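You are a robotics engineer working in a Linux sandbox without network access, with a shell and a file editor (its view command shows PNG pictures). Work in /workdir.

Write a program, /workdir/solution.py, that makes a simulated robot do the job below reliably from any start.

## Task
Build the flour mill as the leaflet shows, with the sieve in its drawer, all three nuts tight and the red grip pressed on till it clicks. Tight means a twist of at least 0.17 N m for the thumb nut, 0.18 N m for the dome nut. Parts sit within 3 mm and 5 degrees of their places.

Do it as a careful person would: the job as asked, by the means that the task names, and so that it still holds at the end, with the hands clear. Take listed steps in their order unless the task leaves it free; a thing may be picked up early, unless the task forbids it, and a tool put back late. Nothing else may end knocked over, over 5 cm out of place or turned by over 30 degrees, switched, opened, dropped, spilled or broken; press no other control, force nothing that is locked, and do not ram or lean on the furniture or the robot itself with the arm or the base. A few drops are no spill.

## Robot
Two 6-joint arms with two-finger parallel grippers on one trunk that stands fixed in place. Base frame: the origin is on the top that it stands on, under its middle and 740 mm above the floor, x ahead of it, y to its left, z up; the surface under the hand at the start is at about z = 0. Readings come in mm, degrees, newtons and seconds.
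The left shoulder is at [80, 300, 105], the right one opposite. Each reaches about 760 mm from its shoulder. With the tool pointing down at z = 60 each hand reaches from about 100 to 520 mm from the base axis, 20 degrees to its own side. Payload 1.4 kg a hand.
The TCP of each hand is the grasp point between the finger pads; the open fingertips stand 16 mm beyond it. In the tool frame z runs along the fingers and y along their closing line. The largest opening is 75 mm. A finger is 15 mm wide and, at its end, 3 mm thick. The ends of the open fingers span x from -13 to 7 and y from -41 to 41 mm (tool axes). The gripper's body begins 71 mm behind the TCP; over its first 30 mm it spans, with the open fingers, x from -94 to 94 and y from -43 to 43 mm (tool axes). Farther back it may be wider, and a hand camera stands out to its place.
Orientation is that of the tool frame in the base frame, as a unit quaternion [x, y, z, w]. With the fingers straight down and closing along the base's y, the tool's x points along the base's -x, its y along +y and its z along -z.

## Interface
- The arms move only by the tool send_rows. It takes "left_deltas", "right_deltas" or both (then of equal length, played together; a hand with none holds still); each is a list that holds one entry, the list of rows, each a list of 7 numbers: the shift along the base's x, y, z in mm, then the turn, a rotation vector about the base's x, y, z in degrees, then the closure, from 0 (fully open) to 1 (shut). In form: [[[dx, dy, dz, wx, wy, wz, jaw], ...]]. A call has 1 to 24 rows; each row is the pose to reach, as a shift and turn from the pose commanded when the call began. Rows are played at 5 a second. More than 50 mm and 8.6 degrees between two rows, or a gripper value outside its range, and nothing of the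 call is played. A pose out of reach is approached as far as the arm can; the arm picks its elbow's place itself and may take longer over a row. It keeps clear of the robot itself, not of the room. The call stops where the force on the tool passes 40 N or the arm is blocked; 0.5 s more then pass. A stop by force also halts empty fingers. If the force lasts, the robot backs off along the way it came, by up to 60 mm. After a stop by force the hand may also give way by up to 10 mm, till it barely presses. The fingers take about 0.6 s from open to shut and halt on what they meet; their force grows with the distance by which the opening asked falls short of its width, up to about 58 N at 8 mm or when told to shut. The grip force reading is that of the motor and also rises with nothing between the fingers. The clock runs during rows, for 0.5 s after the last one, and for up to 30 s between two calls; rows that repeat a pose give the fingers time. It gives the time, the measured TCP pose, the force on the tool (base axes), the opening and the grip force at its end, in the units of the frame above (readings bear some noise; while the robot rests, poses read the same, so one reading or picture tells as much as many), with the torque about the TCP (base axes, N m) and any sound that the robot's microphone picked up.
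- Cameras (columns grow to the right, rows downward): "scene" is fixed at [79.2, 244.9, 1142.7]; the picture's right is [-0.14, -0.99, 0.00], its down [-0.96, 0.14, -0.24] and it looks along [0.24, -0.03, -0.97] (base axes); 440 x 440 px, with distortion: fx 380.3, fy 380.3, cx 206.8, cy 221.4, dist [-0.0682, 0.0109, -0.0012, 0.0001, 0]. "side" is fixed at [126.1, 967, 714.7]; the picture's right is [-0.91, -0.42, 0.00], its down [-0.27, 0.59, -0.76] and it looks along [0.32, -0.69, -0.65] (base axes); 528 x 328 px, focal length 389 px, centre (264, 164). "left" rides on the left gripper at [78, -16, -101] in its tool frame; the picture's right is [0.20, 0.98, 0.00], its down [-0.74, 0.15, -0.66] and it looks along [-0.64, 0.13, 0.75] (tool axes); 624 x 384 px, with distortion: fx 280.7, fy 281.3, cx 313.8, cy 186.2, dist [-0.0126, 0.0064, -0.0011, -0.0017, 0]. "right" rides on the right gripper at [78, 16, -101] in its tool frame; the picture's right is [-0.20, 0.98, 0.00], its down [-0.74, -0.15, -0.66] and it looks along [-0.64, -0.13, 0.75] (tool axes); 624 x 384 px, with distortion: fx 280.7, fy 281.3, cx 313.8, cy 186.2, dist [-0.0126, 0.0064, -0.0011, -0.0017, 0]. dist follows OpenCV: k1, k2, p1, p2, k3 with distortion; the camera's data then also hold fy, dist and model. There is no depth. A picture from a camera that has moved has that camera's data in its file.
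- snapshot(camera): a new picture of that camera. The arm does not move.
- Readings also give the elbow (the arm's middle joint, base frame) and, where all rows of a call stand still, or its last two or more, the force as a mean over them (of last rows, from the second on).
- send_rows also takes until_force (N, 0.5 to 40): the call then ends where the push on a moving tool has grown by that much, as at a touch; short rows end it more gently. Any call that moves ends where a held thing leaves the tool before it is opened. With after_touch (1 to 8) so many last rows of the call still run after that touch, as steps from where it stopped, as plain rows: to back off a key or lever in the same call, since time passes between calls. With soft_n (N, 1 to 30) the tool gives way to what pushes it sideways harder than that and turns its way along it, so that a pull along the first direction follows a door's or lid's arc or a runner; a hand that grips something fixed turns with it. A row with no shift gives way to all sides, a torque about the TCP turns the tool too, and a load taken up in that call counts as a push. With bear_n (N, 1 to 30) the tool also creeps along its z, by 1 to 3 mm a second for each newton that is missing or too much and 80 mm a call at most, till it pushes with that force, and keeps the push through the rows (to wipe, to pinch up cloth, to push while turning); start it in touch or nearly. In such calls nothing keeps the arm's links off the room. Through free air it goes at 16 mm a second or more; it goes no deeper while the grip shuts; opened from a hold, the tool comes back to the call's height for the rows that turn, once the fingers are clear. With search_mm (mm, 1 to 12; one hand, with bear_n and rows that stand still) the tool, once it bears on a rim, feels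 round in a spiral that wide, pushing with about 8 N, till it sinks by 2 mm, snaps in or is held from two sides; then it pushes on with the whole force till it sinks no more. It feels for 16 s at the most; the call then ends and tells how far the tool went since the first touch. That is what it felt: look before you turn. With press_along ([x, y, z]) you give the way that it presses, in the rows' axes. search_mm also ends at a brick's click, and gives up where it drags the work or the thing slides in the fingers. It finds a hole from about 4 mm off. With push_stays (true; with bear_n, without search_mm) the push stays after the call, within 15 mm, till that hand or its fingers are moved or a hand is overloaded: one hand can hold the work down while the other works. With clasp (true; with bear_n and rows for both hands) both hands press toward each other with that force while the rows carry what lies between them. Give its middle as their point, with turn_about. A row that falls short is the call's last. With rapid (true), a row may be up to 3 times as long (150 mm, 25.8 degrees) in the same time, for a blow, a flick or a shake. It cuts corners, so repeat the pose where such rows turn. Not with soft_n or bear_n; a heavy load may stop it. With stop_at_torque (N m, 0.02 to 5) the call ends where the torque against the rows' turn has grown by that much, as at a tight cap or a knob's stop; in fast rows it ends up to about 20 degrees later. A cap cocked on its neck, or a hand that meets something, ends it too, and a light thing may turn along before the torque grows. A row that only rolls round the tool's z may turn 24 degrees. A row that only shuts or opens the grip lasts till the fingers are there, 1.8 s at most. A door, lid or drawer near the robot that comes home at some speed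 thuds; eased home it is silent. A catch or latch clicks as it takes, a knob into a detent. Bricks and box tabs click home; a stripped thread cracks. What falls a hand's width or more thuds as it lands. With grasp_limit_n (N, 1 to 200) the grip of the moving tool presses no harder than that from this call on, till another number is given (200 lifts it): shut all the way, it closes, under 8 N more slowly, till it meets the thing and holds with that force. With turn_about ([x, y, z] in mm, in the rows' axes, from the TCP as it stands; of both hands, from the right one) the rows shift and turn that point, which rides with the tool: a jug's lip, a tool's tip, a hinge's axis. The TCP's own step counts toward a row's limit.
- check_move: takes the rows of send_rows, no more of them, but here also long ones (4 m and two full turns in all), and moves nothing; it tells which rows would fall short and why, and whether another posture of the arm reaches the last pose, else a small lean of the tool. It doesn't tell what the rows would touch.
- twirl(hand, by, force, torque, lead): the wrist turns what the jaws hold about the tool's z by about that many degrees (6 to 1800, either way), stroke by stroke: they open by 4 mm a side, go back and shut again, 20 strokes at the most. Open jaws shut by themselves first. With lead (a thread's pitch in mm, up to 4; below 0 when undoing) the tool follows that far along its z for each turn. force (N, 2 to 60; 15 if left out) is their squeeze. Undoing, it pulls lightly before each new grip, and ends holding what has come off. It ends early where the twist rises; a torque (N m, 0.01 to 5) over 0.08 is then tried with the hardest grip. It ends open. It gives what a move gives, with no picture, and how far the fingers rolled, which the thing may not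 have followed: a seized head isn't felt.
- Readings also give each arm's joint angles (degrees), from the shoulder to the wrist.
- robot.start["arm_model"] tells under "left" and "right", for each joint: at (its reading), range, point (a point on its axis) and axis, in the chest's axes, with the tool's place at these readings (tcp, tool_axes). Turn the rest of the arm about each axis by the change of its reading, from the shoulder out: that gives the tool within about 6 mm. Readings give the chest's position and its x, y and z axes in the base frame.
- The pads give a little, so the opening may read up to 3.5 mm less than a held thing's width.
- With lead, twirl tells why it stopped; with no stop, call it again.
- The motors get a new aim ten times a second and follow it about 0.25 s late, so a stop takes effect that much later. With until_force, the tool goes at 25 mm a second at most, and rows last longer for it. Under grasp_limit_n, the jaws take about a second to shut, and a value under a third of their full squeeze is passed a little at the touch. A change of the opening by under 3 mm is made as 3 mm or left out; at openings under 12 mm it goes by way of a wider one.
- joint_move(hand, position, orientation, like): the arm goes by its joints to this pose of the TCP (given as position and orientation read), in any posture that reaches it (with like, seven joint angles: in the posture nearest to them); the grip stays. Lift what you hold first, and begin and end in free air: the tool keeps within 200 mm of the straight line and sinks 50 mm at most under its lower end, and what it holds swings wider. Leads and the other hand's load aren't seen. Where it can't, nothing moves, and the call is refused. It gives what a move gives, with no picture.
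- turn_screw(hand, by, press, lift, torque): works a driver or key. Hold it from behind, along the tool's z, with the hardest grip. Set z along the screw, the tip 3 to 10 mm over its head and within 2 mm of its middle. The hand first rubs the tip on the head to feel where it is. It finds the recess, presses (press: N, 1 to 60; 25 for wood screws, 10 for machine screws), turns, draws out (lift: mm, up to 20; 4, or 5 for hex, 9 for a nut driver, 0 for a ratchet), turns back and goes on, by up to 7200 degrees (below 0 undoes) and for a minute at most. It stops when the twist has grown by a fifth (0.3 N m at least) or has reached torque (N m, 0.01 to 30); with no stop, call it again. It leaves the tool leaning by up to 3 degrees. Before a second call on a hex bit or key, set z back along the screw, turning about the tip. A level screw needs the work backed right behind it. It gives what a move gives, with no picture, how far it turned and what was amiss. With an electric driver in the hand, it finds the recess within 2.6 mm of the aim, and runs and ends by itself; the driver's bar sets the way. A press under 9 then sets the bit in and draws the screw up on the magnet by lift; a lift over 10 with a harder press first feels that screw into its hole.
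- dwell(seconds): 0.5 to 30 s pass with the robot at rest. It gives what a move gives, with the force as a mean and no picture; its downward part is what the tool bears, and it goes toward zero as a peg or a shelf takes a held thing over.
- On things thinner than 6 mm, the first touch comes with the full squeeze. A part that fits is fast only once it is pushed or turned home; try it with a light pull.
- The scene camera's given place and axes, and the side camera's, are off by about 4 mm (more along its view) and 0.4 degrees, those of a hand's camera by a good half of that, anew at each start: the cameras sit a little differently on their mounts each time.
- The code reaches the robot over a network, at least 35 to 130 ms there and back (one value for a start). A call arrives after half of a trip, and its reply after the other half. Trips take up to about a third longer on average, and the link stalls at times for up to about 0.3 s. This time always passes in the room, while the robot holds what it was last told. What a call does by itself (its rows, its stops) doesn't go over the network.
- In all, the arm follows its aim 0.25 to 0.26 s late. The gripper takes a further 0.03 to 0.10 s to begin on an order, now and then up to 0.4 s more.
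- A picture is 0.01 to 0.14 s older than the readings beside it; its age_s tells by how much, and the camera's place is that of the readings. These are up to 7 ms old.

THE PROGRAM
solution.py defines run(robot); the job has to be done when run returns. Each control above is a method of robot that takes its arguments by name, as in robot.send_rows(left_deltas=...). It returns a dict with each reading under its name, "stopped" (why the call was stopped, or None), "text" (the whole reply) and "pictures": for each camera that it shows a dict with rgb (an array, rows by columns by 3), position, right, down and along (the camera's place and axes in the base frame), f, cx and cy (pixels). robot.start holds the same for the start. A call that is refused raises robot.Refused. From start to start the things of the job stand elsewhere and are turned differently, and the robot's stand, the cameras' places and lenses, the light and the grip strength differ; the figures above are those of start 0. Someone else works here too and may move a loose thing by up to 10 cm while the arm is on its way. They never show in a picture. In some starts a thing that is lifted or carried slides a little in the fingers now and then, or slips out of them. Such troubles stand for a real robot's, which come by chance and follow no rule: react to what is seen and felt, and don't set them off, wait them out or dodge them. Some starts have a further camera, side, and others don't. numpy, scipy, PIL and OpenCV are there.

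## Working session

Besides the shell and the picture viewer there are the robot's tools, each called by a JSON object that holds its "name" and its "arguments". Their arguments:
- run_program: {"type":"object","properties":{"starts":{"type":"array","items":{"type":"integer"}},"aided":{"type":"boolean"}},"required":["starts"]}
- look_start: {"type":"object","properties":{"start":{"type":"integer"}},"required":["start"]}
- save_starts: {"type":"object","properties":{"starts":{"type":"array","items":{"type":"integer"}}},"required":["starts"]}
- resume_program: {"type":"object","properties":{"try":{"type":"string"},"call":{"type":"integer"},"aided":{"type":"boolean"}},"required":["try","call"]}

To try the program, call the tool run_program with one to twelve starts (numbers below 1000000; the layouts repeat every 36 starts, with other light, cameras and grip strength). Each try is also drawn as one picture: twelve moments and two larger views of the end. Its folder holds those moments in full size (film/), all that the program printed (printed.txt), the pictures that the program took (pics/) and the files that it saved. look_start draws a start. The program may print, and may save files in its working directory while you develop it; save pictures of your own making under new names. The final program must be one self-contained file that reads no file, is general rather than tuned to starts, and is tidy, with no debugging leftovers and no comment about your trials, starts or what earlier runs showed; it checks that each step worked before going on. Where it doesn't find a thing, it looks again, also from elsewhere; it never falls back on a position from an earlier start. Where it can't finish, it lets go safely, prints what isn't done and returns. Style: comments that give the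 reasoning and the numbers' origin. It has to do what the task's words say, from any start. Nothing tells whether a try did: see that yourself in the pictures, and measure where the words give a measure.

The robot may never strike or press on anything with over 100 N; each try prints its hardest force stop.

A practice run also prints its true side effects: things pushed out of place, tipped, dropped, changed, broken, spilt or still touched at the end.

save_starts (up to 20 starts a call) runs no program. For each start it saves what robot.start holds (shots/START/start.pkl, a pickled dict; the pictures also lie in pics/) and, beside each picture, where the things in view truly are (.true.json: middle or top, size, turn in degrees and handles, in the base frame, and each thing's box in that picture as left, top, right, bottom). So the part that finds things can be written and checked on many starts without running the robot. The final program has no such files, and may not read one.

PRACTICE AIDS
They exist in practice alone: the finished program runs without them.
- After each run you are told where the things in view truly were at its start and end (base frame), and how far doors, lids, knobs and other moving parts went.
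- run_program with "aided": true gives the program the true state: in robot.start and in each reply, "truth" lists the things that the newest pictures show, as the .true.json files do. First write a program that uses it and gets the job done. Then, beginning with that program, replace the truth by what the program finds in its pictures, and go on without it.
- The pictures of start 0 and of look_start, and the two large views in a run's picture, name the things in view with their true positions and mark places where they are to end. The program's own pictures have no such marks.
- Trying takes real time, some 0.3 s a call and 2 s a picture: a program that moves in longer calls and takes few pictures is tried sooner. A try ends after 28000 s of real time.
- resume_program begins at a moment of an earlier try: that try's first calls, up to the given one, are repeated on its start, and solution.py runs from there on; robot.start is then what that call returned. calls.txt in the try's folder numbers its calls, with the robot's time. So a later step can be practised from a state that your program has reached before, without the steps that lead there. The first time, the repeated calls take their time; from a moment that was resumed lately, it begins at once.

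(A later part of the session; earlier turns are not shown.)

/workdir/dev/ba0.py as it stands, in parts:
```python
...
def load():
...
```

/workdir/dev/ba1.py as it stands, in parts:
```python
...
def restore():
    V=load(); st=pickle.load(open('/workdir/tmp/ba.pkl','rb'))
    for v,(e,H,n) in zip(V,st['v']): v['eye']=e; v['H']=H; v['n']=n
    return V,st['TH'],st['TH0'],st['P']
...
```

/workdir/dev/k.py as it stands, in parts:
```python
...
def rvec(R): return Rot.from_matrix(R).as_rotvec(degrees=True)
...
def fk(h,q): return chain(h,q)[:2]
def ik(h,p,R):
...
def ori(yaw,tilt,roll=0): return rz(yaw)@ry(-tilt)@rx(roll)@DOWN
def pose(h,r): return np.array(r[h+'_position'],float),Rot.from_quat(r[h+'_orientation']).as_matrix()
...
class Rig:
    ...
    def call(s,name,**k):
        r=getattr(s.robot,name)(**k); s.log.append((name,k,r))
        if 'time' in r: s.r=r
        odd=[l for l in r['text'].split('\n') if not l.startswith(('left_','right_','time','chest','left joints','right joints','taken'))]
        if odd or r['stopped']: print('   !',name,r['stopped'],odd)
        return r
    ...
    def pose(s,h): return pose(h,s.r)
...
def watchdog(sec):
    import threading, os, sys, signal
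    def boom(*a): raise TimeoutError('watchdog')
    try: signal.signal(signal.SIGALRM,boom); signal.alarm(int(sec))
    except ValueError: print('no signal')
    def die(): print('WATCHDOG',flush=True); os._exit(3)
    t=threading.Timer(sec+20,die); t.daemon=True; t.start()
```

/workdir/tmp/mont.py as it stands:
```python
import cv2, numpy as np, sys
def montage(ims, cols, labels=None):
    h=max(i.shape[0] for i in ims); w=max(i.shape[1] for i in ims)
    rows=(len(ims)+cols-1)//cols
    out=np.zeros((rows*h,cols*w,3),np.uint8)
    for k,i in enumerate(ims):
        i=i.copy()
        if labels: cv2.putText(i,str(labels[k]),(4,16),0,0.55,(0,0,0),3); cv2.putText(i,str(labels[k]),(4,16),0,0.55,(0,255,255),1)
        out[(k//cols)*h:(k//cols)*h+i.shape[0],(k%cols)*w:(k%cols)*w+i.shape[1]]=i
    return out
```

```bash
cd /workdir; cat dev/shape.py; cat dev/ba0.py; cat dev/ba1.py
```

```text
"""parametric shapes for offline measuring"""
import sys; sys.path.insert(0,'/workdir/src')
from p10_geom import *
P0=dict(bh=10,tw=70,tf=-70,tb=70,t0=62,t1=72,wo=62,wi=54,wf=-62,wb=62,go=36,gi=31,gh=78,br=10,bi=5.5,bz=80,rx=55,rr=4,
 dw=52,dt=5,dh=44,db=70.5,dfo=-52,dfi=-44,dfh=48,kr=9,kz=22,k0=-70.5,k1=-63,dbt=5,lz=22,lx=42,dfl=4,
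 sx=43.5,sy=52.5,sh=19,st=2,
 shr=5,sht=4,sh1=105,c0=18,c1=21,
 cr=17,cz=10,ct=11,ci=6, ri=24,rb=20,
 hn=32,hz0=14,hz1=36,hi=41, pr=8.5,pi=4.5, bx=55,bhr=4.5,bcr=10.5, un=9.5,uz=9,ui=5.7, spi=4.5, 
 ch=10,caw=7,cah=8,cpx=45,cpr=4,chi=4.5, nr=12,ni=3.5, dz=14,dr=12.6, g0=11,g1=10,gz1=10,g2=15,gz2=26,gt=9.5,gz3=33,
 kx=26,ky=84,kh=20)
def shapes(P):
    g=type('P',(),P)
    S={}
    S['mill case']=[box(-75,75,-75,75,0,g.bh,'black'),box(-g.tw,g.tw,g.tf,g.tb,g.t0,g.t1,'brown'),
        box(-g.wo,-g.wi,g.wf,g.wb,g.bh,g.t0,'brown'),box(g.wi,g.wo,g.wf,g.wb,g.bh,g.t0,'brown'),box(-g.wi,g.wi,g.wb-8,g.wb,g.bh,g.t0,'brown',False),
        tube(g.go,g.gi,g.t1,g.gh,'green'),Round([(g.br,g.t1),(g.br,g.bz),(g.bi,g.bz),(g.bi,g.t1)],'brass',rims=[1,2]),tube(g.rr,0,g.t1,170,'steel',(g.rx,0)),tube(g.rr,0,g.t1,170,'steel',(-g.rx,0))]
    S['flour drawer']=[box(-60,60,g.dfo,g.dfi,0,g.dfh,'brown'),box(-g.dw,-g.dw+g.dt,g.dfi,g.db,0,g.dh,'wood'),box(g.dw-g.dt,g.dw,g.dfi,g.db,0,g.dh,'wood'),box(-g.dw+g.dt,g.dw-g.dt,g.db-g.dbt,g.db,0,g.dh,'wood'),
        box(-g.dw+g.dt,-g.lx,g.dfi,g.db-g.dbt,g.lz-4,g.lz,'wood'),box(g.lx,g.dw-g.dt,g.dfi,g.db-g.dbt,g.lz-4,g.lz,'wood'),box(-g.dw+g.dt,g.dw-g.dt,g.dfi,g.db-g.dbt,0,g.dfl,'wood')]
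    S['flour sieve']=[box(-g.sx,-g.sx+g.st,-g.sy,g.sy,0,g.sh,'steel'),box(g.sx-g.st,g.sx,-g.sy,g.sy,0,g.sh,'steel'),box(-g.sx,g.sx,-g.sy,-g.sy+g.st,0,g.sh,'steel'),box(-g.sx,g.sx,g.sy-g.st,g.sy,0,g.sh,'steel'),box(-g.sx+1,g.sx-1,-g.sy+1,g.sy-1,0,2,'steel',False)]
    S['mill shaft']=[Round([(0,0),(g.shr,0),(g.shr,g.c0),(9,g.c0),(9,g.c1),(g.shr,g.c1),(g.shr,g.sh1),(g.sht,g.sh1),(g.sht,135),(0,135)],'steel',rims=[3,4,6,8])]
    S['grinding cone']=[Round([(g.ci,0),(g.cr,0),(g.cr,g.cz),(g.ct,26),(g.ci,26),(g.ci,0)],'cream',rims=[1,3,4])]
    S['grinding ring']=[Round([(g.rb,0),(30,0),(30,28),(g.ri,28),(g.rb,0)],'grey',rims=[0,1,2,3])]
    S['mill hopper']=[Round([(22,0),(g.hn,0),(g.hn,g.hz0),(44,g.hz1),(44,46),(g.hi,46),(g.hi,g.hz1),(22,g.hz0),(22,0)],'green',rims=[1,4,5])]
    S['pillar']=[tube(g.pr,g.pi,0,72,'black')]
    S['bridge bar']=[box(-68,68,-15,15,0,10,'green')]+[Round([(r,10.01),(r+.01,10.01)],'green',(x,0),[0]) for x,r in((-g.bx,g.bhr),(g.bx,g.bhr),(0,g.bcr))]
    S['bearing bush']=[Round([(g.ui,0),(g.un,0),(g.un,g.uz),(14,g.uz),(14,18),(g.ui,18),(g.ui,0)],'white',rims=[1,3,4,5])]
    S['copper spacer']=[tube(13,g.spi,0,9,'copper')]
    S['crank']=[tube(12,g.chi,0,g.ch,'black',(-42,0)),box(-32,54,-g.caw,g.caw,0,g.cah,'black'),tube(g.cpr,0,g.cah,24,'steel',(g.cpx,0))]
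    S['thumb nut']=[tube(g.nr,g.ni,0,12,'brass')]
    S['dome nut']=[Round([(0,0),(g.dr,0),(g.dr,g.dz),(g.dr*.8,g.dz+(23-g.dz)*.55),(g.dr*.4,g.dz+(23-g.dz)*.92),(0,23)],'steel',rims=[1,2])]
    S['grip']=[Round([(0,0),(g.g0,0),(g.g1,g.gz1),(g.g2,g.gz2),(g.gt,g.gz3),(0,g.gz3)],'red',rims=[1,3,4])]
    S['rack']=[box(-g.kx,g.kx,-g.ky,g.ky,0,g.kh,'wood')]
    return S
def finger(side,w):
    c=[(7,0,16),(-8,0,16),(7,2.5,16),(-8,2.5,16),(8,7,-14),(-33,0,-14),(8,0,-70),(8,25,-52),(8,25,-70),(-80,0,-70),(-80,25,-70)]
    return Hull([(x,side*(y+w/2),z) for x,y,z in c],'hand',False)
def hand(w): return [finger(1,w),finger(-1,w),box(-94,12,-66,66,-100,-62,'hand',False)]
def visible(pic,eye,bodies,k,gap):
    solids,T=bodies[k]; e=(eye[:3,3]-T[:3,3])@T[:3,:3]
    E=[s.edges(e,gap) for s in solids if s.drawn]; X=np.vstack([a for a,b in E]); D=np.vstack([b for a,b in E])
    W=carry(T,X); C=carry(inverse(eye),W); uv=pic.project(C); ok=pic.inside(uv,3)&(C[:,2]>20)
    v=W-eye[:3,3]; d=norm(v,axis=1); idx=np.flatnonzero(ok)
    if len(idx): ok[idx]=cast(bodies,eye[:3,3],(v/d[:,None])[idx])[0]>d[idx]-1.0
    n=unit(pic.project(carry(inverse(eye),W+0.1*D@T[:3,:3].T))-uv)@np.array([[0,1],[-1,0]])
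    return X,uv,n,ok
def draw(pic,eye,bodies,z=2,ks=None,flip=True):
    im=cv2.resize(pic.rgb[:,:,::-1],None,fx=z,fy=z,interpolation=cv2.INTER_CUBIC)
    for k in (ks if ks is not None else range(len(bodies))):
        if not any(s.drawn for s in bodies[k][0]): continue
        X,uv,n,ok=visible(pic,eye,bodies,k,2.0)
        for u in uv[ok]: cv2.circle(im,tuple(np.round((u+.5)*z-.5).astype(int)),1 if z>2 else 0,(255,255,0),-1)
    return im[::-1,::-1].copy() if flip else im
from shape import *
import pickle,json,k as K
from mont import montage
def load():
    V=[]
    for run in ('006_start9','007_start9'):
        L=pickle.load(open(f'/workdir/runs/{run}/log.pkl','rb')); last=L[0][2]; prev=last
        for i,(n,kk,r) in enumerate(L):
            if n=='snapshot':
                c=list(r['pictures'])[0]
                if c in K.BASE:
                    p,R=K.pose(c,last); V.append(dict(pic=Picture(r['pictures'][c]),h=c,q=K.q_read(c,last),tool=pose(p,R),w=last[c+'_gripper_width'],tag=r.get('tag',''),qprev=K.q_read(c,prev),f=last[c+'_wrist_force']))
            elif 'time' in r: prev=last; last=r
    return V
def truth(s):
    th=json.load(open(f'/workdir/shots/{s}/pics/000_scene.true.json'))['things']
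    return [[t['name'],np.array([t['centre'][0],t['centre'][1],t['foot_top_z'][0],t['yaw']],float)] for t in th]
def scene(S,TH,v): return [(S[n],upright(*p)) for n,p in TH]+[(hand(v['w']),v['eye']@inverse(v['pic'].eye)@v['tool'])]
def profile(pic,uv,n,L):
    s=np.arange(-L-1,L+1.01,0.5); t=np.c_[-n[:,1],n[:,0]]
    a=sum(sample(pic.tone,uv[:,None]+n[:,None]*s[None,:,None]+t[:,None]*o) for o in(-1,0,1))/3
    return norm(a[:,4:]-a[:,:-4],axis=2)/2,s[2:-2]
def coarse(v,S,TH,L=40):
    B=scene(S,TH,v); U=[];N=[]
    for k in range(len(TH)):
        if TH[k][0] in('flour drawer','flour sieve','mill shaft','rack'): continue
        X,uv,n,ok=visible(v['pic'],v['eye'],B,k,4); U.append(uv[ok]);N.append(n[ok])
    U=np.vstack(U);N=np.vstack(N)
    if len(U)<30: return 0
    pic=v['pic']; gx=cv2.Sobel(pic.tone,-1,1,0)/8; gy=cv2.Sobel(pic.tone,-1,0,1)/8
    ray=pic.rays(U); best=(-1,)
    xx=cv2.GaussianBlur((gx*gx).sum(2),(0,0),1.5);yy=cv2.GaussianBlur((gy*gy).sum(2),(0,0),1.5);xy=cv2.GaussianBlur((gx*gy).sum(2),(0,0),1.5); m=xx+yy+0.04**2
    F=np.dstack([(xx-yy)/m,2*xy/m]); c2=np.c_[N[:,0]**2-N[:,1]**2,2*N[:,0]*N[:,1]]
    G=np.array(list(itertools.product(np.arange(-8,8.1,.5),np.arange(-8,8.1,.5),np.arange(-4,4.1,1))))
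    sub=slice(None,None,max(1,len(U)//150))
    Rm=Rotation.from_rotvec(G,degrees=True).as_matrix(); uv=pic.project(np.einsum('gji,nj->gni',Rm,ray[sub]))
    sc=(sample(F,uv)*c2[sub]).sum(2).mean(1); b=sc.argmax()
    v['eye']=nudged(v['eye'],np.r_[0,0,0,G[b]]); return G[b],sc[b]
if __name__=='__main__':
    V=load(); TH=truth(9); S=shapes(P0)
    TH+=[['rack',np.array([417,-110,0,-86.])],['grip',np.array([390,-305,0,0.])]]
    for i,v in enumerate(V):
        v['eye']=v['pic'].eye.copy(); r=coarse(v,S,TH)
        if i%6==0: print(i,r)
    pickle.dump([v['eye'] for v in V],open('/workdir/tmp/eyes.pkl','wb'))
    cv2.imwrite('/workdir/tmp/a.png',montage([draw(V[i]['pic'],V[i]['eye'],scene(S,TH,V[i]),3)[300:,:]  for i in (25,50)],1))
from ba0 import *
import sys
def match(pic,uv,n,L):
    g,s=profile(pic,uv,n,L)
    sc=g*np.exp(-0.5*(s/(0.6*L))**2); pk=np.zeros_like(g,bool); pk[:,1:-1]=(g[:,1:-1]>=g[:,2:])&(g[:,1:-1]>g[:,:-2])
    j=np.where(pk,sc,0).argmax(1).clip(1,len(s)-2); i=np.arange(len(j)); a,b,c=g[i,j-1],g[i,j],g[i,j+1]
    off=s[j]+0.25*(a-c)/np.minimum(a-2*b+c,-1e-6); w=pk[i,j]*b**2/(b**2+0.08**2)
    return np.where(pk[i,j],off,0),w
def edges(solids,e,gap):
    E=[s.edges(e,gap) for s in solids if s.drawn]; return np.vstack([a for a,b in E])
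def ba(V,TH,TH0,P,Ls,fixed=()):
    keys=[k for k in P if k not in fixed]; gap=3.037
    for L in Ls:
        S=shapes(P); SP={k:shapes({**P,k:P[k]+0.002}) for k in keys}
        e0=np.array([200,130,170.]); dep={n:[k for k in keys if (lambda a,b:a.shape!=b.shape or np.abs(a-b).max()>1e-7)(edges(S[n],e0,gap),edges(SP[k][n],e0,gap))] for n in S}
        nP=len(keys); nT=4*len(TH); N=nP+nT+6*len(V); H=np.zeros((N,N)); b=np.zeros(N); tot=[]
        for vi,v in enumerate(V):
            B=scene(S,TH,v); pic=v['pic']; eye=v['eye']; v['n']=0; oc=nP+nT+6*vi
            for k,(name,tp) in enumerate(TH):
                X,uv,n,ok=visible(pic,eye,B,k,gap)
                if ok.sum()<3: continue
                off,w=match(pic,uv[ok],n[ok],L); n=n[ok]; uv=uv[ok]; T=B[k][1]; e=(eye[:3,3]-T[:3,3])@T[:3,:3]
                f=lambda E,T,X:((pic.project(carry(inverse(E)@T,X))-uv)*n).sum(1)
                cols=[];J=[]
                for a in range(6): J.append(f(nudged(eye,np.eye(6)[a]*.01),T,X[ok])/.01); cols.append(oc+a)
                for a in range(4): J.append(f(eye,upright(*(tp+np.eye(4)[a]*.01)),X[ok])/.01 if a<3 or name in('mill case','flour drawer','flour sieve','bridge bar','crank','rack') else 0*off); cols.append(nP+4*k+a)
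                for key in dep[name]:
                    X2=edges(SP[key][name],e,gap)
                    if X2.shape==X.shape: J.append(f(eye,T,X2[ok])/.002); cols.append(keys.index(key))
                J=np.array(J).T; w=w/(1+(off/(0.25*L))**2)
                H[np.ix_(cols,cols)]+=J.T@(J*w[:,None]); b[cols]+=J.T@(w*off); tot.append(np.c_[off,w]); v['n']+=w.sum()
            v['H']=H[oc:oc+6,oc:oc+6].copy()
            pr=np.array([1/15**2]*3+[1/4**2]*3); H[oc:oc+6,oc:oc+6]+=np.diag(pr); b[oc:oc+6]-=pr*difference(eye,pic.eye)
        H[:nP,:nP]+=np.eye(nP)*2
        for k,(name,tp) in enumerate(TH):
            pr=np.array([30,30,1000,10.]) if name not in('rack','grip') else np.array([.01,.01,1000,.01]); o=nP+4*k
            H[o:o+4,o:o+4]+=np.diag(pr); b[o:o+4]-=pr*(tp-TH0[k][1])
        d=np.linalg.solve(H,b); tot=np.vstack(tot); print(L,np.sqrt((tot[:,0]**2*tot[:,1]).sum()/tot[:,1].sum()),tot[:,1].mean(),flush=True)
        d[:nP+nT]*=1.4
        for i,k in enumerate(keys): P[k]+=d[i]
        for k in range(len(TH)): TH[k][1]=TH[k][1]+d[nP+4*k:nP+4*k+4]
        for vi,v in enumerate(V): v['eye']=nudged(v['eye'],1.4*d[nP+nT+6*vi:nP+nT+6*vi+6])
def restore():
    V=load(); st=pickle.load(open('/workdir/tmp/ba.pkl','rb'))
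    for v,(e,H,n) in zip(V,st['v']): v['eye']=e; v['H']=H; v['n']=n
    return V,st['TH'],st['TH0'],st['P']
def store(V,TH,TH0,P):
    pickle.dump(dict(v=[(v['eye'],v.get('H'),v.get('n',0)) for v in V],TH=TH,TH0=TH0,P=P),open('/workdir/tmp/ba.pkl','wb'))
    print({k:round(float(x),1) for k,x in P.items()}); print([(a[0],(a[1]-b[1]).round(1).tolist()) for a,b in zip(TH,TH0)])
if __name__=='__main__':
    V=load()
    for v,e in zip(V,pickle.load(open('/workdir/tmp/eyes.pkl','rb'))): v['eye']=e
    TH0=truth(9)+[['rack',np.array([417,-110,0,-86.])],['grip',np.array([374,-304,0,0.])]]; TH=[[n,p.copy()] for n,p in TH0]
    P=dict(P0); P.update(t0=61,t1=74,tf=-69,kr=9,dh=46)
    ba(V,TH,TH0,P,[8,8,6,6,5,4,4,3,3,3,2,2,2]); store(V,TH,TH0,P); S=shapes(P)
    cv2.imwrite('/workdir/tmp/a.png',montage([draw(V[i]['pic'],V[i]['eye'],scene(S,TH,V[i]),3)[400:,300:1400]  for i in (25,74,81,99)],2))
```

```bash
cd /workdir; cat dev/err3.py; cat tmp/mont.py; cat solution.py | head -50; ls start0/pics; python - <<'E'
import pickle
s=pickle.load(open('shots/0/start.pkl','rb'))
print(s.keys()); print(s['text']); print(s['arm_model'])
for c,p in s['pictures'].items(): print(c,{k:(v if k!='rgb' else v.shape) for k,v in p.items()})
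E
```

```text
from p10_geom import *
import pickle,k as K
from scipy.optimize import least_squares
D=pickle.load(open('/workdir/tmp/D.pkl','rb'))
def torque(h,q):
    p,R,pts,ax=K.chain(h,q); S,E,J,W=pts[1:5]
    M=[(1.47,(S+E)/2,2),(0.98,E+(J-E)*.5,3),(0.47,(J+W)/2,4),(0.4,W,5),(0.75,W+R@[5,0,70],6)]
    return np.array([sum(np.cross(c-pts[j],[0,0,-9.81e-3*m])@ax[j] for m,c,l in M if l>j) for j in range(6)])
for h in K.BASE:
    d=[x for x in D if x['h']==h]; M0=np.mean([inverse(x['tool'])@x['nom'] for x in d],0); M0=pose(M0[:3,3],Rotation.from_matrix(M0[:3,:3]).as_matrix())
    for x in d:
        T=x['nom']@inverse(M0); x['q']=K.ik(h,T[:3,3],T[:3,:3]); x['tau']=torque(h,x['q']); x['L']=np.linalg.cholesky(np.linalg.inv(np.linalg.inv(x['H'])*2+np.diag([.3**2]*3+[.05**2]*3))).T
    qm=np.mean([x['q'] for x in d],0)
    def res(z,mode,white=True):
        r=[]
        for x in d:
            dq=z[:6]+z[12:18]*x['tau']+('g' in mode)*z[18:24]*(x['q']-qm)/57+('d' in mode)*z[24:30]*np.sign(x['q']-x['qprev'])+('s' in mode)*z[36:42]*np.tanh(x['tau']/.03)+('c' in mode)*z[42:48]*((x['q']-qm)/57)**2
            p,R=K.fk(h,x['q']+dq); T=pose(p,R)
            if 'b' in mode: T=shifted(turned(T,z[33:36],K.BASE[h]),z[30:33])
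            e=difference(x['eye'],nudged(T@M0,z[6:12])); r.append(x['L']@e if white else e)
        return np.array(r)
    for mode in ('','g','b','gd','gb','gs','gc'):
        s=least_squares(lambda z:np.r_[res(z,mode).ravel(),z*0.2,z[6:12]*[.4,.4,.4,4,4,4]],np.zeros(48),loss='soft_l1',max_nfev=12)
        print(h,mode,round(s.cost),np.median(np.abs(res(s.x,mode,False)),0)*1.48,'\n',s.x.reshape(8,6)[np.abs(s.x.reshape(8,6)).sum(1)>1e-3])
import cv2, numpy as np, sys
def montage(ims, cols, labels=None):
    h=max(i.shape[0] for i in ims); w=max(i.shape[1] for i in ims)
    rows=(len(ims)+cols-1)//cols
    out=np.zeros((rows*h,cols*w,3),np.uint8)
    for k,i in enumerate(ims):
        i=i.copy()
        if labels: cv2.putText(i,str(labels[k]),(4,16),0,0.55,(0,0,0),3); cv2.putText(i,str(labels[k]),(4,16),0,0.55,(0,255,255),1)
        out[(k//cols)*h:(k//cols)*h+i.shape[0],(k%cols)*w:(k%cols)*w+i.shape[1]]=i
    return out
import sys; sys.path.insert(0,'/workdir/dev')
from k import *
def run(robot):
    watchdog(400)
    g=Rig(robot)
    def home(h): g.go(h,BASE[h]+[300,0,160],ori(0,35))
    def look(h,tgt,tilt,dyaw=0,up=30,back=15,tag=''):
        tgt=np.array(tgt,float); az=np.degrees(np.arctan2(*(tgt-BASE[h])[1::-1])); R=ori(az+dyaw,tilt)
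        p=tgt+R@[back,0,-up]; q=ik(h,p,R)
        if margin(q)<3: print('skip',tag,q); return
        hi=ik(h,p+[0,0,70],R)
        if margin(hi)>3: g.goq(h,hi)
        g.goq(h,q,hold=2); r=g.snap(h); r['tag']=tag
        if margin(hi)>3: g.goq(h,hi)
    try:
        for h in BASE: home(h)
        for h in BASE:
            for j in (0,0.33,0.66,1):
                g.grip(h,j,5); r=g.snap(h); r['tag']=f'jaw{j}'; r['w']=g.r[h+'_gripper_width']
            g.grip(h,0,4)
        h='left'
        look(h,[567,356,12],20,0,40,5,'crank'); look(h,[567,356,12],15,50,40,5,'crank'); look(h,[600,356,12],15,0,35,-20,'crank');look(h,[530,356,12],0,0,35,-20,'crank')
        look(h,[415,353,5],0,0,50,0,'bridge'); look(h,[415,353,5],10,80,40,0,'bridge')
        look(h,[342,238,10],0,0,60,0,'sieve'); look(h,[342,238,10],20,70,60,0,'sieve')
        look(h,[197,226,40],-10,0,70,0,'drawer'); look(h,[197,226,40],10,-60,70,0,'drawer');  look(h,[197,226,40],20,80,80,0,'drawer')
        look(h,[207,77,26],-15,0,35,0,'cone'); look(h,[207,77,26],35,30,35,0,'cone')
        look(h,[252,18,10],-10,0,35,0,'spacer'); look(h,[252,18,10],40,20,35,0,'spacer')
        g.go(h,[250,120,200],ori(-40,25))
        look(h,[416,40,80],15,30,110,-25,'case')
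        look(h,[350,50,35],40,35,70,20,'casefront')
        g.go(h,[250,120,200],ori(-40,25)); home(h)
        for y in (160,60):
            for x,z in ((510,250),(540,300)):
                q=ik(h,[x,y,z],ori(-15,50))
                if margin(q)>3: g.goq(h,q); g.snap(h)['tag']='leaf'
        home(h)
        h='right'
        look(h,[274,-310,12],0,0,35,0,'nut'); look(h,[231,-156,12],40,0,30,0,'nut')
        look(h,[314,-223,28],-10,0,40,0,'ring'); look(h,[314,-223,28],35,10,40,0,'ring')
        look(h,[207,-59,20],0,0,35,0,'dome'); look(h,[207,-59,20],45,-10,30,0,'dome')
        look(h,[275,-75,18],-10,0,35,0,'bush'); look(h,[275,-75,12],50,10,30,0,'bush')
        look(h,[385,-290,35],0,0,40,0,'grip'); look(h,[385,-290,35],40,0,40,0,'grip')
        look(h,[493,-241,46],0,0,50,0,'hopper'); look(h,[493,-241,46],40,0,60,0,'hopper')
        g.go(h,[380,-200,200],ori(30,30))
        look(h,[361,-114,77],10,0,40,0,'pillar'); 
        g.go(h,[380,-200,200],ori(30,30))
        look(h,[473,-106,110],35,20,50,0,'shaft'); look(h,[473,-106,140],20,20,30,0,'shaft'); look(h,[473,-106,60],40,30,70,10,'shaft')
        g.go(h,[380,-200,230],ori(30,30))
        for y in (-130,-40):
            for x,z in ((510,250),(540,300)):
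000_left.json
000_left.png
000_right.json
000_right.png
000_scene.json
000_scene.png
000_side.json
000_side.png
dict_keys(['stopped', 'text', 'time', 'left_position', 'left_orientation', 'left_wrist_force', 'left_ft_torque', 'left_gripper_width', 'left_grasp_force', 'left_joint angles', 'left_elbow', 'right_position', 'right_orientation', 'right_wrist_force', 'right_ft_torque', 'right_gripper_width', 'right_grasp_force', 'right_joint angles', 'right_elbow', 'chest position', 'chest axes', 'pictures', 'arm_model'])
time: 0.0
left_position: [398.0, 297.1, 109.4]
left_orientation: [-0.002, 1.0, -0.003, -0.009]
left_wrist_force: [0.6, 0.9, -1.2]
left_ft_torque: [0.0, 0.0, -0.01]
left_gripper_width: 75.0
left_grasp_force: 0.0
left_joint angles: [0.3, 25.7, 0.0, 76.8, 78.6, 89.7, 0.5]
left_elbow: [194.2, 298.9, 343.1]
right_position: [397.6, -296.2, 117.8]
right_orientation: [-0.001, 1.0, 0.003, -0.017]
right_wrist_force: [0.6, 0.1, -0.8]
right_ft_torque: [-0.01, 0.01, 0.02]
right_gripper_width: 75.0
right_grasp_force: 0.0
right_joint angles: [0.4, 26.7, 0.0, 73.6, 81.8, 89.7, 0.4]
right_elbow: [198.0, -299.1, 340.9]
chest position: [-0.1, 0.1, 105.0]
chest axes: [[1.0, 0.0, 0.0], [0.0, 1.0, 0.0], [0.0, 0.0, 1.0]]
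{'left': {'at': [0.31, 25.66, 0.0, 76.77, 78.59, 89.74, 0.48], 'range': [[-148.0, 173.0], [-88.0, 118.0], [0.0, 0.0], [2.0, 175.0], [-88.0, 88.0], [2.0, 178.0], [-118.0, 118.0]], 'point': [[60.0, 300.0, -40.9], [80.0, 299.9, 0.0], [80.0, 299.9, 0.0], [194.3, 299.2, 238.0], [446.5, 297.9, 243.9], [484.7, 297.7, 169.2], [444.6, 297.7, 134.6]], 'axis': [[0.0, 0.0, -1.0], [0.0055, 1.0, 0.0], [0.0, 0.0, 0.0], [0.0055, 1.0, 0.0], [0.0055, 1.0, 0.0], [0.9998, -0.0055, -0.0177], [0.0178, 0.0045, 0.9998]], 'slides': [False, False, False, False, False, False, False], 'tcp': [398.2, 297.0, 4.4], 'tool_axes': [[-0.9998, -0.0029, 0.0178], [-0.003, 1.0, -0.0044], [-0.0178, -0.0045, -0.9998]]}, 'right': {'at': [0.42, 26.67, 0.0, 73.58, 81.79, 89.7, 0.37], 'range': [[-148.0, 173.0], [-88.0, 118.0], [0.0, 0.0], [2.0, 175.0], [-88.0, 88.0], [2.0, 178.0], [-118.0, 118.0]], 'point': [[60.0, -300.0, -40.9], [80.0, -299.8, 0.0], [80.0, -299.8, 0.0], [198.5, -299.0, 235.9], [450.3, -297.1, 251.4], [487.1, -296.8, 176.0], [446.4, -297.0, 142.1]], 'axis': [[0.0, 0.0, 1.0], [-0.0074, 1.0, 0.0], [0.0, 0.0, 0.0], [-0.0074, 1.0, 0.0], [-0.0074, 1.0, 0.0], [-0.9993, -0.0074, 0.0356], [-0.0356, 0.005, -0.9994]], 'slides': [False, False, False, False, False, False, False], 'tcp': [397.7, -296.3, 12.8], 'tool_axes': [[-0.9994, -0.0009, 0.0356], [-0.0007, 1.0, 0.005], [-0.0356, 0.005, -0.9994]]}}
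scene {'position': array([  79.2,  244.9, 1142.7]), 'right': array([-0.1394, -0.9902,  0.    ]), 'down': array([-0.9601,  0.1352, -0.2447]), 'along': array([ 0.2423, -0.0341, -0.9696]), 'f': 380.3, 'cx': 206.8, 'cy': 221.4, 'fy': 380.3, 'dist': array([-0.0682,  0.0109, -0.0012,  0.0001,  0.    ]), 'model': 'radial', 'age_s': 0.033, 'rgb': (440, 440, 3)}
right {'position': array([ 322.6, -280.1,  220.6]), 'right': array([ 0.2012,  0.9796, -0.0018]), 'down': array([ 0.7616, -0.1553,  0.6292]), 'along': array([ 0.6161, -0.128 , -0.7772]), 'f': 280.7, 'cx': 313.8, 'cy': 186.2, 'fy': 281.3, 'dist': array([-0.0126,  0.0064, -0.0011, -0.0017,  0.    ]), 'model': 'radial', 'age_s': 0.041, 'rgb': (384, 624, 3)}
left {'position': array([321.9, 281.3, 211.7]), 'right': array([-2.066e-01,  9.784e-01, -6.000e-04]), 'down': array([0.7494, 0.1586, 0.6428]), 'along': array([ 0.6291,  0.1323, -0.766 ]), 'f': 280.7, 'cx': 313.8, 'cy': 186.2, 'fy': 281.3, 'dist': array([-0.0126,  0.0064, -0.0011, -0.0017,  0.    ]), 'model': 'radial', 'age_s': 0.037, 'rgb': (384, 624, 3)}
side {'position': array([126.1, 967. , 714.7]), 'right': array([-0.9075, -0.4201,  0.    ]), 'down': array([-0.2717,  0.5869, -0.7627]), 'along': array([ 0.3204, -0.6922, -0.6467]), 'f': 389.4, 'cx': 264.0, 'cy': 164.0, 'age_s': 0.026, 'rgb': (328, 528, 3)}
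```

View /workdir/start0/pics/000_scene.png

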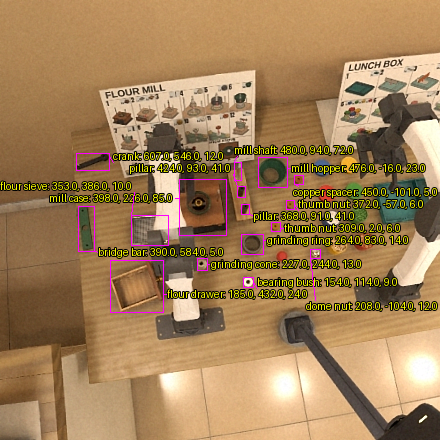

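View /workdir/start0/pics/000_side.png

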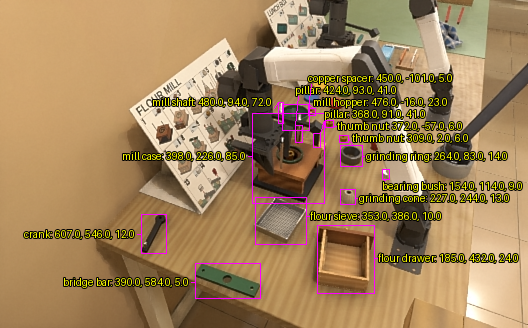

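```bash
cd /workdir; export PYTHONPATH=$PYTHONPATH:/workdir/tmp:/workdir/dev:/workdir/src OMP_NUM_THREADS=1; python - <<'E'
from ba1 import *
V,TH,TH0,P=restore()
print([(i,v['tag']) for i,v in enumerate(V) if v['tag']])
print({k:round(float(x),1) for k,x in P.items()})
ims=[cv2.resize(v['pic'].rgb[::-1,::-1,::-1],None,fx=1.5,fy=1.5,interpolation=cv2.INTER_CUBIC) for v in V if v['tag']=='leaf'][:4]
cv2.imwrite('tmp/a.png',montage(ims,2))
ims=[v['pic'].rgb[::-1,::-1,::-1] for v in V if v['tag'] in('case','casefront','shaft','hopper','ring','nut','grip','dome')][:12]
cv2.imwrite('tmp/b.png',montage(ims,3))
E
```

```text
[(60, 'jaw0'), (61, 'jaw0.33'), (62, 'jaw0.66'), (63, 'jaw1'), (64, 'jaw0'), (65, 'jaw0.33'), (66, 'jaw0.66'), (67, 'jaw1'), (68, 'crank'), (69, 'crank'), (70, 'bridge'), (71, 'bridge'), (72, 'sieve'), (73, 'sieve'), (74, 'drawer'), (75, 'drawer'), (76, 'drawer'), (77, 'cone'), (78, 'cone'), (79, 'spacer'), (80, 'spacer'), (81, 'casefront'), (82, 'leaf'), (83, 'leaf'), (84, 'leaf'), (85, 'nut'), (86, 'nut'), (87, 'ring'), (88, 'ring'), (89, 'dome'), (90, 'dome'), (91, 'bush'), (92, 'bush'), (93, 'grip'), (94, 'grip'), (95, 'hopper'), (96, 'pillar'), (97, 'shaft'), (98, 'shaft'), (99, 'shaft'), (100, 'leaf'), (101, 'leaf'), (102, 'leaf'), (103, 'hand'), (104, 'hand'), (105, 'hand'), (106, 'hand')]
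{'bh': 10.8, 'tw': 67.9, 'tf': -68.5, 'tb': 67.2, 't0': 62.1, 't1': 74.0, 'wo': 61.6, 'wi': 51.2, 'wf': -61.9, 'wb': 61.8, 'go': 34.7, 'gi': 30.1, 'gh': 81.3, 'br': 10.1, 'bi': 4.9, 'bz': 81.6, 'rx': 56.1, 'rr': 2.8, 'dw': 49.7, 'dt': 5.3, 'dh': 46.1, 'db': 69.8, 'dfo': -52.0, 'dfi': -42.1, 'dfh': 47.5, 'kr': 9.0, 'kz': 22.0, 'k0': -70.5, 'k1': -63.0, 'dbt': 4.9, 'lz': 24.1, 'lx': 38.7, 'dfl': 4.0, 'sx': 42.4, 'sy': 52.8, 'sh': 17.9, 'st': 0.0, 'shr': 5.8, 'sht': 4.0, 'sh1': 102.7, 'c0': 21.0, 'c1': 21.0, 'cr': 17.6, 'cz': 10.8, 'ct': 10.8, 'ci': 5.9, 'ri': 23.6, 'rb': 20.3, 'hn': 32.9, 'hz0': 11.5, 'hz1': 34.2, 'hi': 40.5, 'pr': 8.5, 'pi': 2.8, 'bx': 56.2, 'bhr': 3.4, 'bcr': 8.5, 'un': 7.1, 'uz': 8.7, 'ui': 5.8, 'spi': 3.8, 'ch': 9.8, 'caw': 7.5, 'cah': 1.0, 'cpx': 42.5, 'cpr': 4.1, 'chi': 3.9, 'nr': 11.7, 'ni': 2.7, 'dz': 15.1, 'dr': 11.9, 'g0': 11.0, 'g1': 10.4, 'gz1': 6.4, 'g2': 15.6, 'gz2': 30.9, 'gt': 15.5, 'gz3': 31.0, 'kx': 26.2, 'ky': 82.2, 'kh': 21.1}
```

View /workdir/tmp/a.png

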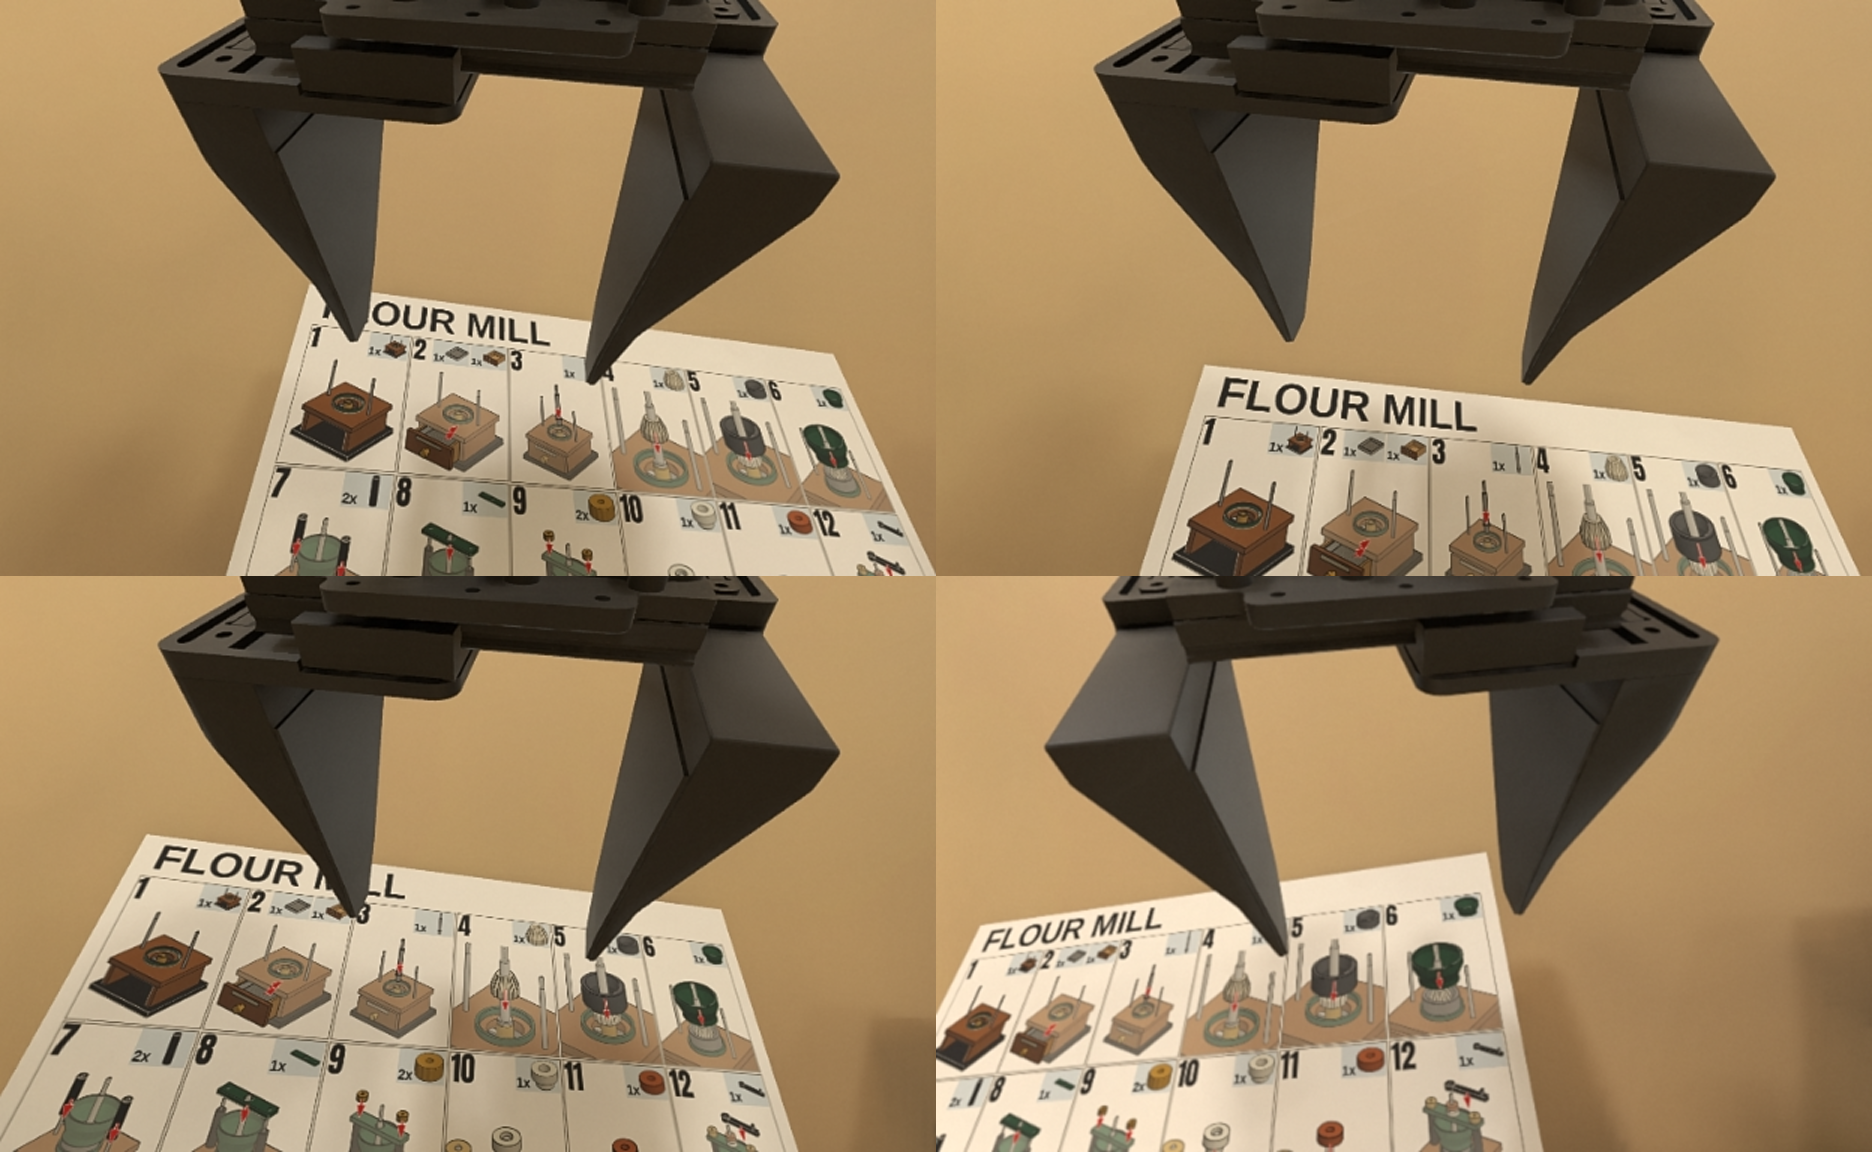

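View /workdir/tmp/b.png

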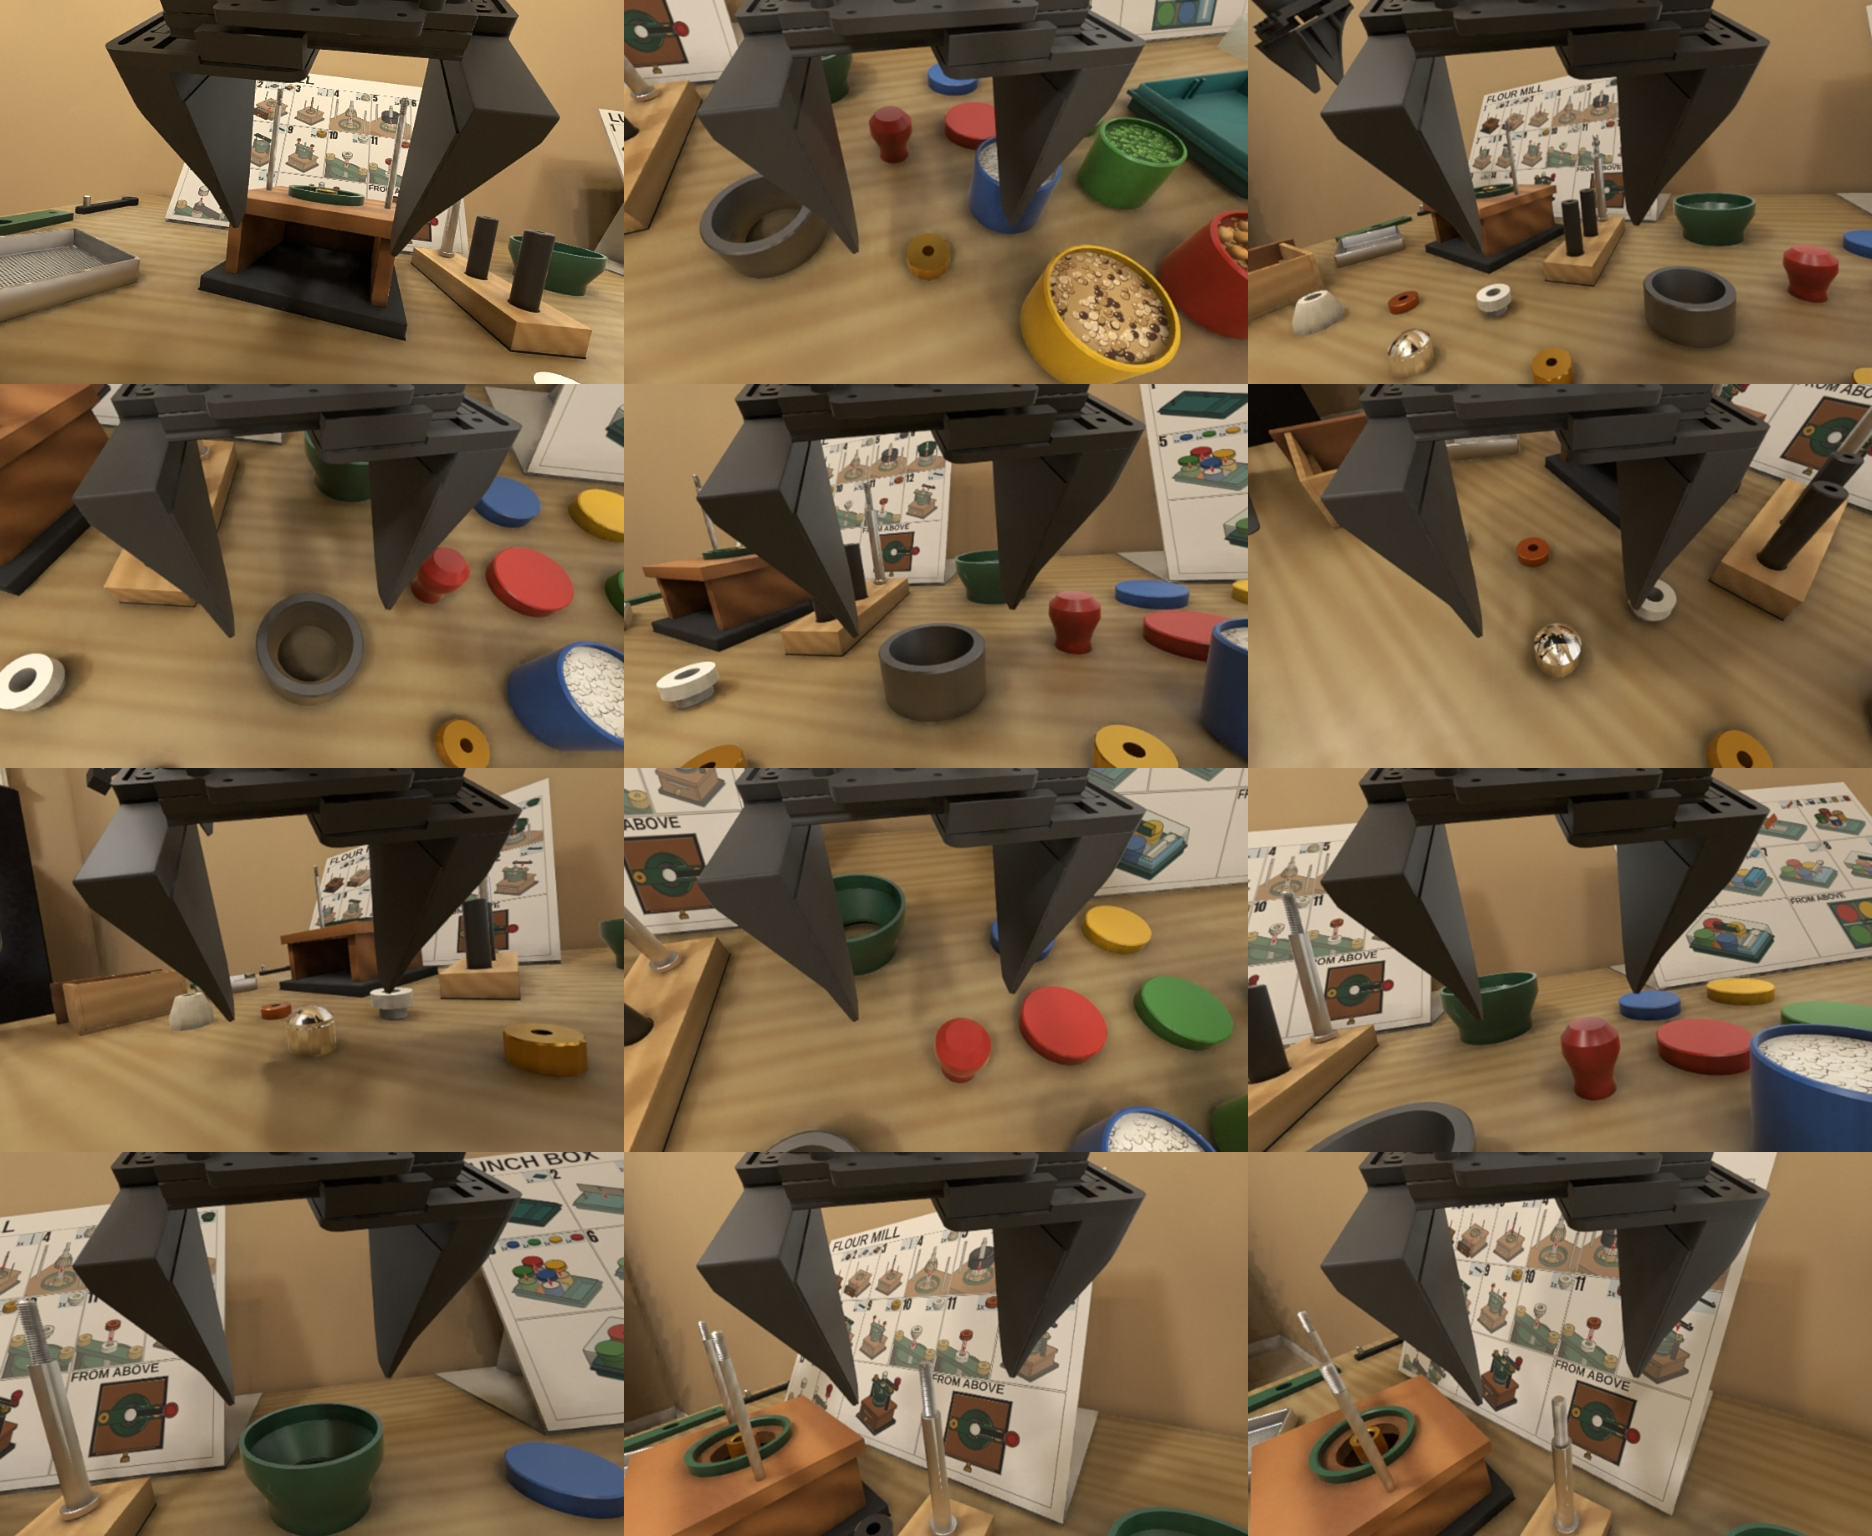

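```bash
cd /workdir; export PYTHONPATH=$PYTHONPATH:/workdir/tmp:/workdir/dev:/workdir/src OMP_NUM_THREADS=1; python - <<'E'
import pickle
L=pickle.load(open('runs/007_start9/log.pkl','rb'))
for n,k,r in L[5:7]:
    print(n,{a:b for a,b in r.items() if a not in('pictures','truth')})
E
cat > solution.py <<'E'
import sys; sys.path.insert(0,'/workdir/dev')
from k import *
def run(robot):
    watchdog(500)
    g=Rig(robot); h='left'
    C=list(g.pose(h)); rec=[]
    def send(qs,**k):
        P=[fk(h,q) for q in qs]
        rows=[[*(p-C[0]),*rvec(R@C[1].T),0] for p,R in P]
        r=g.call('send_rows',left_deltas=[rows],**k); C[:]=P[-1]
        rec.append((qs[-1].copy(),g.q(h),r['left_wrist_force'],r['left_ft_torque'],r['time'],g.pose(h)))
    try:
        q0=ik(h,*C); q1=ik(h,np.array([400,230,220.]),ori(-10,30))
        qa=ik(h,C[0]+[0,0,60],ori(0,15))
        send([q0+(qa-q0)*k/6 for k in range(1,7)]); send([qa+(q1-qa)*k/8 for k in range(1,9)]); send([q1]); send([q1])
        g.call('dwell',seconds=5); print(g.q(h)-q1)
        q=q1.copy()
        for s,n in ((1,8),(-1,16),(1,16),(-1,8)):
            for i in range(n):
                q=q+s*0.15; send([q])
        for s,n in ((1,4),(-1,8),(1,4)):
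            for i in range(n):
                q=q+s*0.5; send([q])
        # big moves to and fro, ending fast or slow
        for d in (6,-6,6,-6):
            send([q+d*k/4 for k in (1,2,3,4)]); send([q+d*k/4 for k in (3,2,1,0)]); send([q])
        for d in (6,-6):
            send([q+d*k/4 for k in (1,2,3,4)]); send([q+d*k/4 for k in (3,2,1,.5,.3,.1,0)]); send([q])
        for d in (1,-1):
            send([q+d*a*(-1)**i for i,a in enumerate((1,.85,.7,.6,.5,.4,.3,.2,.1,0)) for _ in (0,1)])
    finally:
        pickle.dump(rec,open('rec.pkl','wb'))
E
```

```text
send_rows {'stopped': None, 'text': "time: 7.5\nleft_position: [358.3, 299.7, 264.2]\nleft_orientation: [0.0, 0.954, -0.001, 0.301]\nleft_wrist_force: [0.6, -0.5, -0.3]\nleft_mean force: [0.34, -0.15, 0.58]\nleft_ft_torque: [0.01, -0.02, 0.0]\nleft_gripper_width: 50.0\nleft_grasp_force: 0.1\nleft_joint angles: [0.0, -9.8, 0.0, 84.9, 69.9, 89.8, 0.1]\nleft_elbow: [35.2, 299.9, 364.9]\nright_position: [361.0, -300.4, 263.0]\nright_orientation: [-0.001, 0.955, 0.001, 0.298]\nright_wrist_force: [1.2, -0.5, 0.9]\nright_mean force: [0.93, -0.14, 0.79]\nright_ft_torque: [0.03, -0.04, 0.0]\nright_gripper_width: 75.1\nright_grasp_force: 0.0\nright_joint angles: [-0.1, -9.1, 0.0, 84.5, 69.9, 89.8, -0.2]\nright_elbow: [38.1, -299.9, 366.1]\nleft joints allow a turn about the tool's z of: [120.0, -120.0]\nchest position: [0.0, -0.0, 104.9]\nchest axes: [[1.0, 0.0, 0.0], [0.0, 1.0, 0.0], [0.0, 0.0, 1.0]]", 'time': 7.5, 'left_position': [358.3, 299.7, 264.2], 'left_orientation': [0.0, 0.954, -0.001, 0.301], 'left_wrist_force': [0.6, -0.5, -0.3], 'left_mean force': [0.34, -0.15, 0.58], 'left_ft_torque': [0.01, -0.02, 0.0], 'left_gripper_width': 50.0, 'left_grasp_force': 0.1, 'left_joint angles': [0.0, -9.8, 0.0, 84.9, 69.9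, 89.8, 0.1], 'left_elbow': [35.2, 299.9, 364.9], 'right_position': [361.0, -300.4, 263.0], 'right_orientation': [-0.001, 0.955, 0.001, 0.298], 'right_wrist_force': [1.2, -0.5, 0.9], 'right_mean force': [0.93, -0.14, 0.79], 'right_ft_torque': [0.03, -0.04, 0.0], 'right_gripper_width': 75.1, 'right_grasp_force': 0.0, 'right_joint angles': [-0.1, -9.1, 0.0, 84.5, 69.9, 89.8, -0.2], 'right_elbow': [38.1, -299.9, 366.1], "left joints allow a turn about the tool's z of": [120.0, -120.0], 'chest position': [0.0, -0.0, 104.9], 'chest axes': [[1.0, 0.0, 0.0], [0.0, 1.0, 0.0], [0.0, 0.0, 1.0]]}
snapshot {'stopped': None, 'text': 'taken', 'taken': '', 'tag': 'jaw0.33', 'w': 50.0}
```

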